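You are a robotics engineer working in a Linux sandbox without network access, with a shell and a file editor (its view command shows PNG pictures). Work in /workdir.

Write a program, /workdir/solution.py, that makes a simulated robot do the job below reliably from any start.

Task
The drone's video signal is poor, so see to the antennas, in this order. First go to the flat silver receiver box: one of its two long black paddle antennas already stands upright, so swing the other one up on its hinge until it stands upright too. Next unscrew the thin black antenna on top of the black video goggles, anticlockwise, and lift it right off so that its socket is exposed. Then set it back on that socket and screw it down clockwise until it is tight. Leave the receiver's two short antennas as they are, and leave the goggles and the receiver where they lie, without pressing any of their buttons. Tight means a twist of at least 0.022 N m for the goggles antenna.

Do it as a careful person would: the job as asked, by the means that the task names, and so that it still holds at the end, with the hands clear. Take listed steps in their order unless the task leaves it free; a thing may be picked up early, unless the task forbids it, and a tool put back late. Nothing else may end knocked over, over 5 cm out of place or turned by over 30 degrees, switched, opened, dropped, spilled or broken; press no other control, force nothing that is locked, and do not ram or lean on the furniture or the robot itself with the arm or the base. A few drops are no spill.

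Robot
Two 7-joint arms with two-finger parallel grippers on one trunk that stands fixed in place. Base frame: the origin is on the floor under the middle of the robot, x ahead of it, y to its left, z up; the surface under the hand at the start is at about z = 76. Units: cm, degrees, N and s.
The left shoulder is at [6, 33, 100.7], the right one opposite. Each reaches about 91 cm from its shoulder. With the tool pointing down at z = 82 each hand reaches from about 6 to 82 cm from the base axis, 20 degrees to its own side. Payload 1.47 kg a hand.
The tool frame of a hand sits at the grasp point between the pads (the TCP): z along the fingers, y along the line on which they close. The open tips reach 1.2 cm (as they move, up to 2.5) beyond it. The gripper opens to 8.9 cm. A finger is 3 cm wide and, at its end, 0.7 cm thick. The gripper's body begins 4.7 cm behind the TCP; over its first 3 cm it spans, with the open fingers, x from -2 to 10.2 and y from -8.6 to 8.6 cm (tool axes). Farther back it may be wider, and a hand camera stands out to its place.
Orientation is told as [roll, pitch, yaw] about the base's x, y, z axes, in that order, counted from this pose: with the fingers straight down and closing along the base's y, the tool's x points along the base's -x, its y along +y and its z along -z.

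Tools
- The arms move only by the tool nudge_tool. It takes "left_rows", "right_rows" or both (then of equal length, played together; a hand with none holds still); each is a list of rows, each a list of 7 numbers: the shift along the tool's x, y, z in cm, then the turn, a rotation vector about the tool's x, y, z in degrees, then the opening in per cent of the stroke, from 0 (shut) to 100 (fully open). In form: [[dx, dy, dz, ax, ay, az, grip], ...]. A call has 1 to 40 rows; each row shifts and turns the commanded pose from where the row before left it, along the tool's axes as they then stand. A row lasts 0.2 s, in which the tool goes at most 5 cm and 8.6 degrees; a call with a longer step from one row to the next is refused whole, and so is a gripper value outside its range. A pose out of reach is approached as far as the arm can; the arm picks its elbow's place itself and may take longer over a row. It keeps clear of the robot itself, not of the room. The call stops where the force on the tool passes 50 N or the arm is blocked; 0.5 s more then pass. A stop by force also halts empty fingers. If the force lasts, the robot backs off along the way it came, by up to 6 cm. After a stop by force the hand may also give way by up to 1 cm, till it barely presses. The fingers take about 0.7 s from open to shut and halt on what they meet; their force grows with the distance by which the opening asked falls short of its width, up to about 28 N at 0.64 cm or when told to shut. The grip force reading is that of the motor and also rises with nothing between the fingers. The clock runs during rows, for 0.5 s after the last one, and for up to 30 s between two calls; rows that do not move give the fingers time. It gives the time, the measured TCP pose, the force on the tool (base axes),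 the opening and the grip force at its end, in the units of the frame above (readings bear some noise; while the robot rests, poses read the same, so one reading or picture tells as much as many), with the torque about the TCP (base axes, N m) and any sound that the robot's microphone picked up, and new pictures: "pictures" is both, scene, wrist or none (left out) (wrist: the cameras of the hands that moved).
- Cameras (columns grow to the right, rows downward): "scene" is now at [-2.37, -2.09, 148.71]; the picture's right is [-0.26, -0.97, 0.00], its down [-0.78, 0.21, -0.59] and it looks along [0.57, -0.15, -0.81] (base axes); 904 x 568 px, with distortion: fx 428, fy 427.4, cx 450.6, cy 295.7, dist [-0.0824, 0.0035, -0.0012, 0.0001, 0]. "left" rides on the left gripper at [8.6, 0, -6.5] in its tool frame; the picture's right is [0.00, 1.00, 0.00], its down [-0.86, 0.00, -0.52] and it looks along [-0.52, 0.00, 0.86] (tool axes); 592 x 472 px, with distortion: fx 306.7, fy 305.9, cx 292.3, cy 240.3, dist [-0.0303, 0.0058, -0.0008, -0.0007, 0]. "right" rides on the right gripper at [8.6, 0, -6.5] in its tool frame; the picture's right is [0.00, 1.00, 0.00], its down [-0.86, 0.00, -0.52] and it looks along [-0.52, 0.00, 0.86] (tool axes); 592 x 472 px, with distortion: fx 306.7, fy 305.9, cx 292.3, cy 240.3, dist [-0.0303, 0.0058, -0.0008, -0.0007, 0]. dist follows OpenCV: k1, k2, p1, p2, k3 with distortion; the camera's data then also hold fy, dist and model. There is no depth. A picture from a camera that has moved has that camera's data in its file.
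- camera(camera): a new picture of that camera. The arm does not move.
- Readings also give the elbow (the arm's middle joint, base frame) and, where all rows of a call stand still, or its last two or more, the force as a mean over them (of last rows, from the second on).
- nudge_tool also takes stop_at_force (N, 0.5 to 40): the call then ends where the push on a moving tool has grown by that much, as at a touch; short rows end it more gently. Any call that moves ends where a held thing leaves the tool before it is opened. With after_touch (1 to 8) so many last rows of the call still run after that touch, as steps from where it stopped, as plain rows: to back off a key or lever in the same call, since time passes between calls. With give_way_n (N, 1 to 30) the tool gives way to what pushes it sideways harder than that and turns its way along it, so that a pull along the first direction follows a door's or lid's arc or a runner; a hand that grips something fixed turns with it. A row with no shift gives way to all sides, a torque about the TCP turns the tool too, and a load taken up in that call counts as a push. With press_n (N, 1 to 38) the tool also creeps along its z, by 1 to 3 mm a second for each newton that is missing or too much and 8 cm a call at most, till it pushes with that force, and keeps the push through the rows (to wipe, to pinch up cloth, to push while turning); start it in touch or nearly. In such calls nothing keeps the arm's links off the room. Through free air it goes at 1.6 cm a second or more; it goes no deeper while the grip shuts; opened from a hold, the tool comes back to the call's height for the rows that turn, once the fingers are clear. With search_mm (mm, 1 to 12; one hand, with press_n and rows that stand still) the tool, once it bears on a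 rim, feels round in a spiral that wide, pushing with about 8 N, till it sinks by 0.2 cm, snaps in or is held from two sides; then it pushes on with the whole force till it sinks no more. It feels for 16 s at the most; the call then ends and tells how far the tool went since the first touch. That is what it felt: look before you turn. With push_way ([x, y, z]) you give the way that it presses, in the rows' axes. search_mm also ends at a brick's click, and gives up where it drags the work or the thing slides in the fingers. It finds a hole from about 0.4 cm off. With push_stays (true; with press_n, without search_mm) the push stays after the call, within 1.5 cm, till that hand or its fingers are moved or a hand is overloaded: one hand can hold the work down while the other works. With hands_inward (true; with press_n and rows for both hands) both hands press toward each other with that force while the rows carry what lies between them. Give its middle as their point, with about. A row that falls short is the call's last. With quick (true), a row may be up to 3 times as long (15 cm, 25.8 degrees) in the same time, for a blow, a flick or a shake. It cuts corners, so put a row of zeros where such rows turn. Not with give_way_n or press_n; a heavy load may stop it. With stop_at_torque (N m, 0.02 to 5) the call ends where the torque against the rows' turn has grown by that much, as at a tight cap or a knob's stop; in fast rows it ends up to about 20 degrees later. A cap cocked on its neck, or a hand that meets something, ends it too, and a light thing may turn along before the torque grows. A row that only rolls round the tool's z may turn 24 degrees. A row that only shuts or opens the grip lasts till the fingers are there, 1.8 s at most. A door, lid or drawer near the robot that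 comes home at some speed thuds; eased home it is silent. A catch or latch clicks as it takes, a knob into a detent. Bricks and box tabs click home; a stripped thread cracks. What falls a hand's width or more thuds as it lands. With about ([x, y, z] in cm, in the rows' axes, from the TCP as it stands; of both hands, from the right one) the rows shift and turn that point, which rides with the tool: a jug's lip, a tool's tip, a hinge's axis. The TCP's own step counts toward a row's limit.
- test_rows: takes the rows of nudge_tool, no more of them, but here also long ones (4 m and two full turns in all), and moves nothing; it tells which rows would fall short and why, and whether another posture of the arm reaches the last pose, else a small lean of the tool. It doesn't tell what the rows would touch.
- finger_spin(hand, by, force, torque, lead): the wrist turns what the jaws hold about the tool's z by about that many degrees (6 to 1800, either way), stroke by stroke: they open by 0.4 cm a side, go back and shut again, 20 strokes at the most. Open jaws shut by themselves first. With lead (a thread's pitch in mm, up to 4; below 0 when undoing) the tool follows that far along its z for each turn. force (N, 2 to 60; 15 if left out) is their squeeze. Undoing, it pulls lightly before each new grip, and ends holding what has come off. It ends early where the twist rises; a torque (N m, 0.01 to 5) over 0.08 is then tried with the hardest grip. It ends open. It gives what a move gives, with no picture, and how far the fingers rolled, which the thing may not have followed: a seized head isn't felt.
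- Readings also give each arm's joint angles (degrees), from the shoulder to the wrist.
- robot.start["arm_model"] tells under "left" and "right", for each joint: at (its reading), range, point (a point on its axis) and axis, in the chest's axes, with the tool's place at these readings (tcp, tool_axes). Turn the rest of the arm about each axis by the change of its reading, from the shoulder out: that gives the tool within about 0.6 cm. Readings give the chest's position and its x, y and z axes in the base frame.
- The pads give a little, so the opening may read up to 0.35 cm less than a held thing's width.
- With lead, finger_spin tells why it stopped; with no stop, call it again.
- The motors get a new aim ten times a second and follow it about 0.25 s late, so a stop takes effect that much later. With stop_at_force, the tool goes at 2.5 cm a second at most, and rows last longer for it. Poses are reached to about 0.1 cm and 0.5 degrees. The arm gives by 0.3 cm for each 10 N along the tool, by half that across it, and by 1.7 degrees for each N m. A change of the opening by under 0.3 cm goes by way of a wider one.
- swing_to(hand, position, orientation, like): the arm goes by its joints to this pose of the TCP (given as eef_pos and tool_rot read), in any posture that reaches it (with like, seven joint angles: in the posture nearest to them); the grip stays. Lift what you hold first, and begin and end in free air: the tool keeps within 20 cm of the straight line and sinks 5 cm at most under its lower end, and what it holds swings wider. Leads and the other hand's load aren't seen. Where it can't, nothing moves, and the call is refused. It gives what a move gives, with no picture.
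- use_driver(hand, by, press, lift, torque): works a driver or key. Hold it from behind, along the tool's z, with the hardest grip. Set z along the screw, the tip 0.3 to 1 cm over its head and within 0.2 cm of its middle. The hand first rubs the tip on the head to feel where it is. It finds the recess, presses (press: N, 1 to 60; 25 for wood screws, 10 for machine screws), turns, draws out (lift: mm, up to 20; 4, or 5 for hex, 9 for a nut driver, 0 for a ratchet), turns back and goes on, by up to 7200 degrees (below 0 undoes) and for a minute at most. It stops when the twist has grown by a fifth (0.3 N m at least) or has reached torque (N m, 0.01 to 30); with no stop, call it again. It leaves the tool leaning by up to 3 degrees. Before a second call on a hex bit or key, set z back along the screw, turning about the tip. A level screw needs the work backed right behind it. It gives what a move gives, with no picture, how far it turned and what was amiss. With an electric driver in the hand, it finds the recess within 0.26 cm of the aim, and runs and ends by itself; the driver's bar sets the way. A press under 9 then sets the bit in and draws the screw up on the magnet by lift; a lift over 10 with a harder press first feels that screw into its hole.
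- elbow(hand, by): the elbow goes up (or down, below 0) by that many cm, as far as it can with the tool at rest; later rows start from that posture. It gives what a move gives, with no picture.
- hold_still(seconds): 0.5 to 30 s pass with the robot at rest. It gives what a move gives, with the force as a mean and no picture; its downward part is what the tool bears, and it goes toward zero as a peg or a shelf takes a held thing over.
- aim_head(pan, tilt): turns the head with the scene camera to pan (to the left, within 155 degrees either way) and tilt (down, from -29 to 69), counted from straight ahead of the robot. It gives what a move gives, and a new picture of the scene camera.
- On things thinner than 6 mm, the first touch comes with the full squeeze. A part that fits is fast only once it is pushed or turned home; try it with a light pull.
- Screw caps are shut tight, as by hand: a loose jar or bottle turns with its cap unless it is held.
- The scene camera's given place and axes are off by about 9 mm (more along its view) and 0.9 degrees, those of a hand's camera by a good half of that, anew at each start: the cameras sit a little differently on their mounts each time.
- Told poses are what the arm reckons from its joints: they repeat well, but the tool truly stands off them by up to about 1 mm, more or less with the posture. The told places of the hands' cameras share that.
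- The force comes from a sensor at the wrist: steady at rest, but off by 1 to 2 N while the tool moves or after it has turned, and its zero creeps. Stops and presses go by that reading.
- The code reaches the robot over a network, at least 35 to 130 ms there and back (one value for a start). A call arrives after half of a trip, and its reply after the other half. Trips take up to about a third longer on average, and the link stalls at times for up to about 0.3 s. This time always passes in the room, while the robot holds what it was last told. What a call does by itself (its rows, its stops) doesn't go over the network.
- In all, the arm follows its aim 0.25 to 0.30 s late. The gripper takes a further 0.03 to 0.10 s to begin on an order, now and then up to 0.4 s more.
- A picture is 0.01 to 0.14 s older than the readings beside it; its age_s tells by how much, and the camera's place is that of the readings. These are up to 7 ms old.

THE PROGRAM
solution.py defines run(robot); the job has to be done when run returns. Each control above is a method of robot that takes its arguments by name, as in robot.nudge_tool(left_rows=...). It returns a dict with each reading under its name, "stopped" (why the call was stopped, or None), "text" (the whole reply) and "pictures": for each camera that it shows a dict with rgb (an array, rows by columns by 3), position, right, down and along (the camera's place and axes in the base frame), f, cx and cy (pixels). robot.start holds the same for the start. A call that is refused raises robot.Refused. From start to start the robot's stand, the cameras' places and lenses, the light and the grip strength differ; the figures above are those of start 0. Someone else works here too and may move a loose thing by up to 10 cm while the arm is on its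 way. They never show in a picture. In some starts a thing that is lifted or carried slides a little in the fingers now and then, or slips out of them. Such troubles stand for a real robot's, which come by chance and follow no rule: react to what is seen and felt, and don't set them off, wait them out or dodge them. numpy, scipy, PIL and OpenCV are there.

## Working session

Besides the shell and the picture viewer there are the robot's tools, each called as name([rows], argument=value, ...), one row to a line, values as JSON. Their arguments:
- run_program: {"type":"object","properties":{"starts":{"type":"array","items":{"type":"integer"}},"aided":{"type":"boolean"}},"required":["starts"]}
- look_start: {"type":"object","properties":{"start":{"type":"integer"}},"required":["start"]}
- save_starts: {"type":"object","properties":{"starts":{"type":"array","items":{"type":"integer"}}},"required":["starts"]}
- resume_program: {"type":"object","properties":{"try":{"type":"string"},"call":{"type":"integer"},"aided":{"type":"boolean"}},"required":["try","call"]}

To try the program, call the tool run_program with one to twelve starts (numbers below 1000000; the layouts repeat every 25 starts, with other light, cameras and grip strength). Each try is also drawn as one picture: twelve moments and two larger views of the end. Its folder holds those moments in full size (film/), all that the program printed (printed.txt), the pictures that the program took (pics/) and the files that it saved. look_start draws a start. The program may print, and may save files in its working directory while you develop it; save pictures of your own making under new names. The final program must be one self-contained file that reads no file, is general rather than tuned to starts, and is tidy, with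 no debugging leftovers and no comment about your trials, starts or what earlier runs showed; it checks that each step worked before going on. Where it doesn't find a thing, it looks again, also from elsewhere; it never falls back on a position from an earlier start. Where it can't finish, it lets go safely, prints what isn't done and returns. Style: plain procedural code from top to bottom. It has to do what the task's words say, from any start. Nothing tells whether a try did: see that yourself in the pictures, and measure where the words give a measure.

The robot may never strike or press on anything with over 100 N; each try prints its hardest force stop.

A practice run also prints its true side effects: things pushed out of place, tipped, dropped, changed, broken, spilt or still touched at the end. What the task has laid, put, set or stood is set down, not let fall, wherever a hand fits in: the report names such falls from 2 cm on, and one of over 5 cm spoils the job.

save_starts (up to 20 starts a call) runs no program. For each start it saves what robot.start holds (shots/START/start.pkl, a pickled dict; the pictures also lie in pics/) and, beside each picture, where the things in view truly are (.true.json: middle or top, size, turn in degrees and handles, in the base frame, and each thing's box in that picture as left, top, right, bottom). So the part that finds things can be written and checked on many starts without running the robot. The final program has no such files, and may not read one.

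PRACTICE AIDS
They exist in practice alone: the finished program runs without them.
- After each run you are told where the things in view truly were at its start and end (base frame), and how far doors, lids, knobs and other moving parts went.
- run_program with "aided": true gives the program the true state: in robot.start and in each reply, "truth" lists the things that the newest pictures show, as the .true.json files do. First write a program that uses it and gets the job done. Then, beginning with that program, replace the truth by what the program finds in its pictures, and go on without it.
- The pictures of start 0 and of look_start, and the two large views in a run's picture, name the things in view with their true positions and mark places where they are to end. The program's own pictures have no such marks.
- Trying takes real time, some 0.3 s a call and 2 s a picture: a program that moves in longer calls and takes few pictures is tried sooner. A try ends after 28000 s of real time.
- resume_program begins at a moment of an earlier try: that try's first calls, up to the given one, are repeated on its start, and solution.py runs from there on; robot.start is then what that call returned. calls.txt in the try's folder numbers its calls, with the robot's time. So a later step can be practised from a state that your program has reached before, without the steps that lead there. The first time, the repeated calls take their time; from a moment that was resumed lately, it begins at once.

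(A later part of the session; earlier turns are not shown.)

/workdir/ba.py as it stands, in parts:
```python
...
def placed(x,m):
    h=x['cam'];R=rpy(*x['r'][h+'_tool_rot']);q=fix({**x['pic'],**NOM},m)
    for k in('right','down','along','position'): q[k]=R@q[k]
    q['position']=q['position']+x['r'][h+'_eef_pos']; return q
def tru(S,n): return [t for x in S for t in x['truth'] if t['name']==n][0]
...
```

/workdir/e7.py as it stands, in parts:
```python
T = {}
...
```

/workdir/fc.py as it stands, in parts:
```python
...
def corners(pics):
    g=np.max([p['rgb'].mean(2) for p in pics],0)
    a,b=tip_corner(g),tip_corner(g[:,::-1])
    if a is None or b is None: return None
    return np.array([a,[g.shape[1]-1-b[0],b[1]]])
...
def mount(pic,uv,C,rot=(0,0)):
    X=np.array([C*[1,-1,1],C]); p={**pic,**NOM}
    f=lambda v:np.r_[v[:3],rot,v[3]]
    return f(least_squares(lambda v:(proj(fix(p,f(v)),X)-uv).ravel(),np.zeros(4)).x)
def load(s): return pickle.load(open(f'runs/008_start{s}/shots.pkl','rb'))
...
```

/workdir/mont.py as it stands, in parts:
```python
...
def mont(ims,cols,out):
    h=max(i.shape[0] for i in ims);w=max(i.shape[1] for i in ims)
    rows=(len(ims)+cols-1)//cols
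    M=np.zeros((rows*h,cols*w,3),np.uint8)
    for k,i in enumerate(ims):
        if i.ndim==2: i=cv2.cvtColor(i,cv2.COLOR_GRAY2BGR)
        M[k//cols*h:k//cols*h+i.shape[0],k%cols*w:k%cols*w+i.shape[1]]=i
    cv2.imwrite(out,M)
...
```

View /workdir/v/a.png

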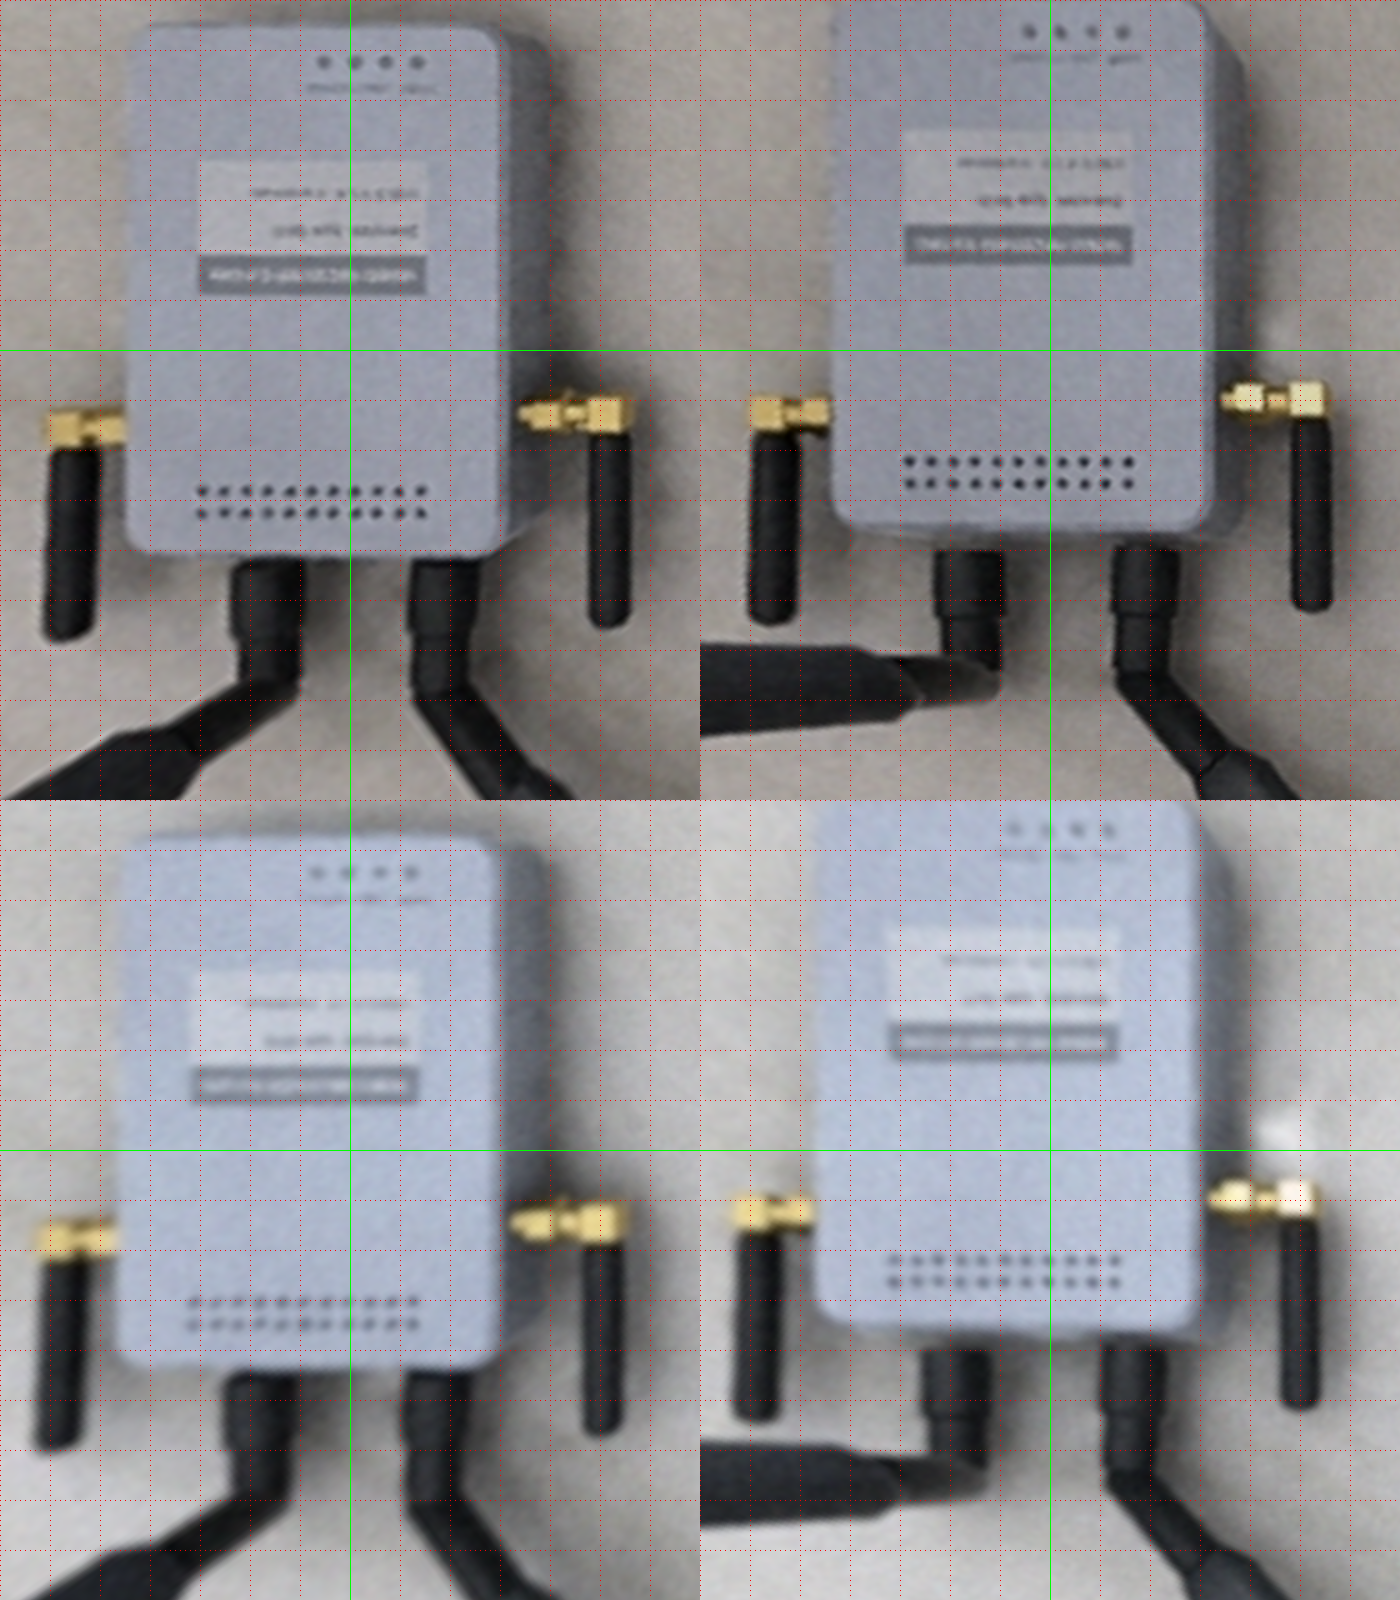

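View /workdir/v/b.png

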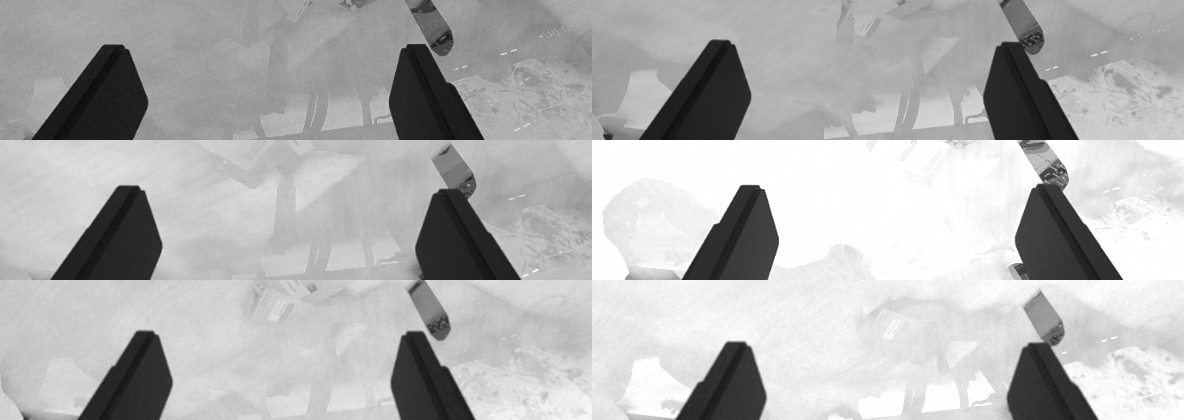

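```bash
cd /workdir && cat > see.py <<'E'
import cv2
import numpy as np
from scipy import ndimage
from scipy.optimize import least_squares, minimize
from scipy.spatial.transform import Rotation

UP = np.array([0.0, 0.0, 1.0])
TABLE = 76.0
RECEIVER = dict(name='receiver', height=1.1, shade=-1, thin=2.0,
                bars=[(-3.2, 5.35, 3.8, 0.85), (-3.2, -5.35, 3.8, 0.85), (-1.25, 1.72, 2.9, 1.2), (-1.25, -1.72, 2.9, 1.2)])
GOGGLES = dict(name='goggles', height=8.34, shade=1, thin=0.6,
               bars=[(-0.67, 1.35, 0.22, 1.15), (-0.58, -1.25, 0.22, 0.62), (-0.40, -2.07, 0.22, 0.94),
                     (-0.35, -3.21, 0.22, 0.58), (-0.29, -4.36, 0.22, 0.94), (-0.31, -5.52, 0.22, 0.76),
                     (-0.39, -7.48, 0.22, 0.94), (-0.39, -9.0, 0.22, 0.56)])

def unit(v):
    return v / np.linalg.norm(v, axis=-1, keepdims=True)

def turn(axis, degrees):
    return Rotation.from_rotvec(unit(axis) * np.radians(degrees)).as_matrix()

def heading(azimuth, elevation=0.0):
    a, e = np.broadcast_arrays(np.radians(azimuth), np.radians(elevation))
    return np.stack([np.cos(a) * np.cos(e), np.sin(a) * np.cos(e), np.sin(e)], -1)

def project(view, points):
    local = (points - view['eye']) @ view['axes'].T
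    x, y = np.moveaxis(local[..., :2] / np.maximum(local[..., 2:], 0.1), -1, 0)
    k1, k2, p1, p2, k3 = view['dist']
    r2 = np.minimum(x * x + y * y, 2.0)
    gain = 1 + r2 * (k1 + r2 * (k2 + r2 * k3)) + 2 * (p1 * y + p2 * x)
    return np.stack([view['f'] * (x * gain + p2 * r2) + view['cx'], view['fy'] * (y * gain + p1 * r2) + view['cy']], -1)

def sample(image, pixels, outside=0.0):
    return ndimage.map_coordinates(image, [pixels[..., 1], pixels[..., 0]], order=1, cval=outside)

def climb(score, start, steps):
    simplex = np.vstack([np.zeros(len(steps)), np.eye(len(steps))])
    best = minimize(lambda v: -score(start + v * steps), simplex[0], method='Nelder-Mead',
                    options=dict(initial_simplex=simplex, xatol=0.02, fatol=1e-4))
    return start + best.x * steps, -best.fun

def stencil(thing, u, v):
    gap = np.min([np.maximum(abs(u - x) - du / 2, abs(v - y) - dv / 2) for x, y, du, dv in thing['bars']], 0) / thing['thin']
    return np.clip(0.5 - 4 * gap, 0, 1), gap < 0.45

def marks(view, thing, distance):
    size = 2 * int(thing['thin'] * view['f'] / distance / 2 + 1) + 1
    return cv2.morphologyEx(thing['shade'] * view['light'], cv2.MORPH_TOPHAT, cv2.getStructuringElement(cv2.MORPH_ELLIPSE, (size, size)))

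def refine(views, thing, place, free=4):
    u, v = np.mgrid[-11:11:thing['thin'] / 12, -11:11:thing['thin'] / 12]
    ink, near = stencil(thing, u, v)
    points = np.stack([u[near], v[near], 0 * u[near]], -1)
    ink = unit(ink[near] - ink[near].mean())
    images = [marks(view, thing, np.linalg.norm(view['eye'] - place[:3])) for view in views]
    def score(p):
        world = points @ turn(UP, p[3]).T + p[:3]
        seen = np.array([sample(image, project(view, world)) for view, image in zip(views, images)])
        return np.mean(seen @ ink / np.sqrt(len(ink) * (seen.var(1) + 0.001)))
    for scale in (1, 0.3):
        place, fit = climb(score, place, scale * thing['thin'] * np.array([0.3, 0.3, 0.5 * (free == 4), 3]))
    return place, fit

def search(view, thing):
    z, cell = TABLE + thing['height'], thing['thin'] / 6
    distance = (z - view['eye'][2]) / view['axes'][2, 2]
    x, y = np.mgrid[-25:25:cell, -25:25:cell]
    ground = view['eye'] + distance * view['axes'][2] + np.stack([x, y, 0 * x], -1)
    top = sample(marks(view, thing, distance), project(view, ground))
    n = int(10 / cell)
    x, y = np.mgrid[-n:n + 1, -n:n + 1] * cell
    found = []
    for yaw in range(-180, 180, 3):
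        c, s, _ = heading(yaw)
        ink, near = stencil(thing, c * x + s * y, c * y - s * x)
        ink = (ink - ink[near].mean()) * near / ink[near].std()
        match, mean, square = (cv2.filter2D(a, -1, b / near.sum()) for a, b in ((top, ink), (top, near), (top * top, near)))
        score = match / np.sqrt(square - mean * mean + 0.003)
        found.append((score.max(), *ground.reshape(-1, 3)[score.argmax()], yaw))
    found.sort(reverse=True)
    return sorted((refine([view], thing, np.array(f[1:])) for f in found[:8]), key=lambda r: -r[1]), found

def rod_contrast(views, root, way, spans):
    """How much darker than its surroundings a rod from root along way looks; spans: (distance, radius)."""
    along, radius = np.transpose(spans)
    points = root[..., None, :] + way[..., None, :] * along[:, None]
    total = 0
    for view in views:
        sight = points - view['eye']
        side = unit(np.cross(way[..., None, :], sight))
        pixel = np.linalg.norm(sight, axis=-1) / view['f']
        for sign in (-1, 1):
            inner, outer = (sample(view['light'], project(view, points + sign * side * (radius + k * pixel)[..., None]), np.nan) for k in (-2, 2))
            total = total + np.nan_to_num(np.tanh(outer - inner)).mean(-1)
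    return total / (2 * len(views))
E
cat > t2.py <<'E'
from ba import *
import see,time
C=np.array([1.47,5.14,1.03])
def V(x,m):
    p=placed(x,m); return dict(p,eye=p['position'],axes=AX(p),light=np.log(cv2.GaussianBlur(p['rgb'].mean(2).astype(np.float32),(0,0),.8)+10),tag=x['tag'])
def views(s,c):
    S=load(s);X=[x for x in S if x['cam']==c]
    P=[x['pic'] for x in X if x['tag']!='pre']
    if c=='left': P.append(dict(rgb=cv2.imread(f'runs/008_start{s}/pics/000_left.png')))
    uv=corners(P)
    if uv is None: print('nocal',s,c); return S,[]
    m=mount(X[0]['pic'],uv,C,rot=(-.2,0))
    return S,[V(x,m) for x in X]
np.set_printoptions(precision=2,suppress=True,linewidth=150)
if __name__=='__main__':
  for s in range(1,7):
    for c,th in (('left',see.RECEIVER),('right',see.GOGGLES)):
        S,W=views(s,c)
        if not W: continue
        if c=='left': T=np.r_[np.add(tru(S,'first receiver paddle antenna')['pivot'],tru(S,'second receiver paddle antenna')['pivot'])/2,24]
        else: T=np.r_[np.array(tru(S,'goggles antenna')['centre'][:2])+[-.5,-.2],84.34,11]
        t=time.time();R,F=see.search(W[0],th);t=time.time()-t
        wrong=[f for f in F if np.hypot(f[1]-T[0],f[2]-T[1])>2 or abs(f[4]-T[3])>20]
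        print(s,c,R[0][0]-T,round(R[0][1],2),'coarse',round(F[0][0],2),'wrong',np.array(wrong[0]),round(see.refine(W[:1],th,np.array(wrong[0][1:]))[1],2),round(t,1))
        for w in W[1:]:
            p,f=see.refine([w],th,R[0][0]);print('      ',w['tag'],p-T,round(f,2))
E
python3 t2.py
```

```text
1 left [0.26 0.08 0.06 1.81] 0.72 coarse 0.7 wrong [   0.49   56.43   20.66   77.1  -156.  ] 0.53 1.4
       near [0.14 0.05 0.1  1.86] 0.72
       near2 [-0.06 -0.17 -0.04  0.91] 0.71
       near3 [-0.32  0.74  0.68  2.83] 0.62
       pre [-0.39  1.84  0.51 12.93] 0.41
1 right [-0.26  0.17  0.19 -0.12] 0.83 coarse 0.7 wrong [   0.38   53.77  -28.08   84.34 -174.  ] 0.42 7.9
       near [ 0.01  0.08 -0.04  0.18] 0.94
       tilt [ 0.04 -0.05 -0.1   0.27] 0.96
       near2 [0.03 0.05 0.04 0.32] 0.69
       in90 [0.04 0.27 0.41 1.17] 0.34
       in180 [-0.39  0.35  0.47 -1.66] 0.14
       in270 [-0.02  0.05 -0.02  0.35] 0.96
       in330 [-0.01  0.03 -0.03  0.2 ] 0.96
nocal 2 left
2 right [-0.29 -0.16  0.21 -0.11] 0.78 coarse 0.66 wrong [  0.35  52.35 -23.85  84.34  15.  ] 0.4 8.2
       near [-0.04 -0.03  0.13 -0.08] 0.92
       tilt [ 0.02 -0.01  0.02 -0.25] 0.95
       near2 [-0.01  0.04  0.03 -0.15] 0.68
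       in90 [-0.13 -0.71 -0.92 -2.11] 0.36
       in180 [-0.04 -0.25  0.78  0.55] 0.06
       in270 [ 0.01  0.05 -0.05 -0.09] 0.96
       in330 [ 0.01  0.01 -0.01  0.17] 0.96
nocal 3 left
3 right [-0.38 -0.35  0.24 -0.16] 0.78 coarse 0.66 wrong [   0.36   58.73  -33.65   84.34 -174.  ] 0.39 7.9
       near [-0.09 -0.06  0.25 -0.31] 0.95
       tilt [-0.01 -0.03  0.12 -0.49] 0.95
       near2 [-0.04 -0.03  0.08 -0.34] 0.65
       in90 [-0.48 -0.29  1.34  2.86] 0.27
       in180 [-0.28 -0.27  0.66 -3.62] 0.08
       in270 [-0.79 -0.26  0.49 -2.19] 0.06
       in330 [ 0.02 -0.04  0.07  0.01] 0.96
4 left [ 0.19  0.25 -0.65  1.69] 0.75 coarse 0.73 wrong [   0.49   56.     21.3    77.1  -156.  ] 0.54 1.6
       near [ 0.05  0.13 -0.29  1.51] 0.72
       near2 [ 0.04  0.13 -0.25  0.84] 0.74
       near3 [-0.12  0.54  0.12  2.57] 0.62
       pre [-0.43  1.59  0.35 11.  ] 0.42
4 right [-0.26 -0.01  0.06 -0.32] 0.88 coarse 0.72 wrong [   0.42   53.64  -28.21   84.34 -174.  ] 0.46 6.6
       near [-0.04  0.03 -0.03 -0.14] 0.96
       tilt [-0.02 -0.05 -0.15 -0.25] 0.97
       near2 [-0.05 -0.04 -0.11 -0.1 ] 0.76
       in90 [-0.01  0.04  0.07 -0.41] 0.35
       in180 [-0.06  0.01 -0.1  -0.07] 0.94
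       in270 [-0.02  0.07 -0.09 -0.09] 0.94
       in330 [ 0.01  0.04 -0.07 -0.05] 0.95
5 left [0.55 0.16 0.39 2.15] 0.73 coarse 0.71 wrong [   0.49   56.98   15.58   77.1  -156.  ] 0.51 1.5
       near [0.37 0.08 0.22 1.99] 0.72
       near2 [ 0.   -0.29  0.16  0.94] 0.72
       near3 [-0.27  0.87  0.81  3.31] 0.6
       pre [ 0.68  0.22 -0.09  8.59] 0.4
5 right [-0.03 -0.15  0.39  0.28] 0.84 coarse 0.76 wrong [   0.39   53.54  -30.29   84.34 -168.  ] 0.49 7.3
       near [ 0.11 -0.02  0.2   0.11] 0.95
       tilt [ 0.05 -0.    0.2   0.15] 0.96
       near2 [ 0.03 -0.04  0.18 -0.12] 0.7
       in90 [ 0.1   0.41  0.7  -0.44] 0.37
       in180 [-0.09 -0.19  0.78  0.7 ] 0.1
       in270 [ 0.04  0.08 -0.01  0.07] 0.95
       in330 [ 0.12  0.07 -0.04 -0.03] 0.96
nocal 6 left
6 right [-0.3  -0.15  0.16 -0.02] 0.82 coarse 0.72 wrong [   0.39   58.71  -33.33   84.34 -174.  ] 0.42 8.1
       near [-0.03 -0.04  0.06 -0.03] 0.96
       tilt [-0.02 -0.08  0.02 -0.17] 0.96
       near2 [-0.07 -0.07  0.01 -0.22] 0.81
       in90 [-0.29 -0.16  0.67  1.41] 0.22
       in180 [-0.54 -0.16  0.44 -0.98] 0.1
       in270 [-0.06  0.07 -0.09 -0.08] 0.94
       in330 [-0.    0.02 -0.07 -0.03] 0.95
```

```bash
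cd /workdir && cat > t3.py <<'E'
from t2 import *
ims=[]
PAD=[(d,.45) for d in (1,1.5,2)]+[(d,.65) for d in np.arange(3.5,13,.5)]
WHIP=[(d,.44) for d in np.arange(.6,3.3,.2)]+[(d,.27) for d in np.arange(4.1,5.8,.2)]
for s in range(1,7):
    S,W=views(s,'left')
    if W:
        T=np.r_[np.add(tru(S,'first receiver paddle antenna')['pivot'],tru(S,'second receiver paddle antenna')['pivot'])/2,24]
        p,f=see.refine(W[1:3],see.RECEIVER,T);print(s,p-T,f)
        for side in (1,-1):
            root=p[:3]+see.heading(p[3]+90)*1.72*side
            for Ws in (W[1:3],W[1:4],W[:1]+W[2:3]):
                az,el=np.mgrid[-100:100:2.,0:100:2.];sc=see.rod_contrast(Ws,root,see.heading(az+p[3],el),PAD);i=sc.argmax()
                v,f=see.climb(lambda v:see.rod_contrast(Ws,root,see.heading(*v),PAD),np.array([az.flat[i]+p[3],el.flat[i]]),np.ones(2))
                print('   pad',side,v,round(f,2))
        u,v=np.mgrid[-8:3:.03,-8:8:.03];P=np.stack([u,v,0*u],-1)@see.turn(see.UP,p[3]).T+p[:3]
        for w in W[:3]:
            m=see.sample(see.marks(w,see.RECEIVER,np.linalg.norm(w['eye']-p[:3])),see.project(w,P));ink,near=see.stencil(see.RECEIVER,u,v)
            ims.append(np.clip(np.stack([near*80,m*130,ink*150],-1),0,255).astype(np.uint8))
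    S,W=views(s,'right')
    T=np.r_[np.array(tru(S,'goggles antenna')['centre'][:2])+[-.5,-.2],84.34,11]
    p,f=see.refine(W[1:3],see.GOGGLES,T)
    for Ws in (W[1:2],W[2:3],W[1:3],W[3:6],W[6:7],W[7:],W[6:]):
        root=p[:3]+[0,0,2.1]
        az=np.arange(-180,180,1.);sc=see.rod_contrast(Ws,root,see.heading(az,76.5),WHIP)
        print('   whip',[w['tag'] for w in Ws],az[sc.argmax()],round(sc.max(),2),end=';')
    print()
    Ws=W[1:3]+W[6:]
    p,f=see.refine(Ws,see.GOGGLES,T)
    print(see.climb(lambda v:see.rod_contrast(Ws,p[:3]+[0,0,v[2]],see.heading(*v[:2]),WHIP),np.array([21,77,2.1]),np.array([3,1,.2])))
mont(ims,3,'v/a.png')
E
python3 t3.py
```

```text
1 [-0.    0.04  0.24  1.12] 0.7071759031522277
   pad 1 [70.16 14.96] 0.53
   pad 1 [69.48 13.27] 0.54
   pad 1 [69.35 12.83] 0.51
   pad -1 [-204.99   89.62] 0.75
   pad -1 [-216.67   89.55] 0.75
   pad -1 [-218.87   89.54] 0.77
   whip ['near'] 23.0 0.72;   whip ['tilt'] 26.0 0.73;   whip ['near', 'tilt'] 24.0 0.72;   whip ['near2', 'in90', 'in180'] 20.0 0.34;   whip ['in270'] 10.0 0.72;   whip ['in330'] 17.0 0.5;   whip ['in270', 'in330'] 16.0 0.59;
(array([21.01, 75.43,  2.19]), np.float64(0.6809793710708618))
nocal 2 left
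   whip ['near'] 28.0 0.71;   whip ['tilt'] 41.0 0.63;   whip ['near', 'tilt'] 31.0 0.64;   whip ['near2', 'in90', 'in180'] 30.0 0.25;   whip ['in270'] 26.0 0.64;   whip ['in330'] -152.0 0.36;   whip ['in270', 'in330'] 32.0 0.48;
(array([23.75, 75.77,  2.02]), np.float64(0.6036772727966309))
nocal 3 left
   whip ['near'] 31.0 0.72;   whip ['tilt'] 42.0 0.58;   whip ['near', 'tilt'] 34.0 0.62;   whip ['near2', 'in90', 'in180'] 31.0 0.24;   whip ['in270'] 24.0 0.82;   whip ['in330'] 32.0 0.58;   whip ['in270', 'in330'] 29.0 0.64;
(array([24.73, 75.74,  1.99]), np.float64(0.7188249230384827))
4 [ 0.02  0.14 -0.25  1.23] 0.7437227910222546
   pad 1 [68.3  12.44] 0.51
   pad 1 [69.02 14.01] 0.52
   pad 1 [66.56  8.08] 0.44
   pad -1 [-102.82   89.57] 0.73
   pad -1 [-98.19  89.62] 0.76
   pad -1 [-42.83  91.28] 0.75
   whip ['near'] 25.0 0.71;   whip ['tilt'] 33.0 0.7;   whip ['near', 'tilt'] 27.0 0.69;   whip ['near2', 'in90', 'in180'] 23.0 0.34;   whip ['in270'] 17.0 0.78;   whip ['in330'] 24.0 0.55;   whip ['in270', 'in330'] 22.0 0.62;
(array([20.51, 75.39,  2.13]), np.float64(0.692480742931366))
5 [0.06 0.01 0.45 1.28] 0.6822200469545658
   pad 1 [70.26 14.55] 0.52
   pad 1 [69.21 12.16] 0.5
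   pad 1 [70.92 16.2 ] 0.52
   pad -1 [-41.53  91.71] 0.74
   pad -1 [-45.93  91.84] 0.71
   pad -1 [-52.27  92.84] 0.75
   whip ['near'] 26.0 0.7;   whip ['tilt'] 35.0 0.72;   whip ['near', 'tilt'] 28.0 0.69;   whip ['near2', 'in90', 'in180'] 28.0 0.25;   whip ['in270'] -40.0 0.63;   whip ['in330'] 26.0 0.37;   whip ['in270', 'in330'] 24.0 0.44;
(array([24.02, 75.66,  2.2 ]), np.float64(0.5950238704681396))
nocal 6 left
   whip ['near'] 28.0 0.71;   whip ['tilt'] 39.0 0.64;   whip ['near', 'tilt'] 30.0 0.65;   whip ['near2', 'in90', 'in180'] 28.0 0.24;   whip ['in270'] 18.0 0.58;   whip ['in330'] 26.0 0.32;   whip ['in270', 'in330'] 25.0 0.44;
(array([21.87, 75.22,  2.16]), np.float64(0.5921103954315186))
```

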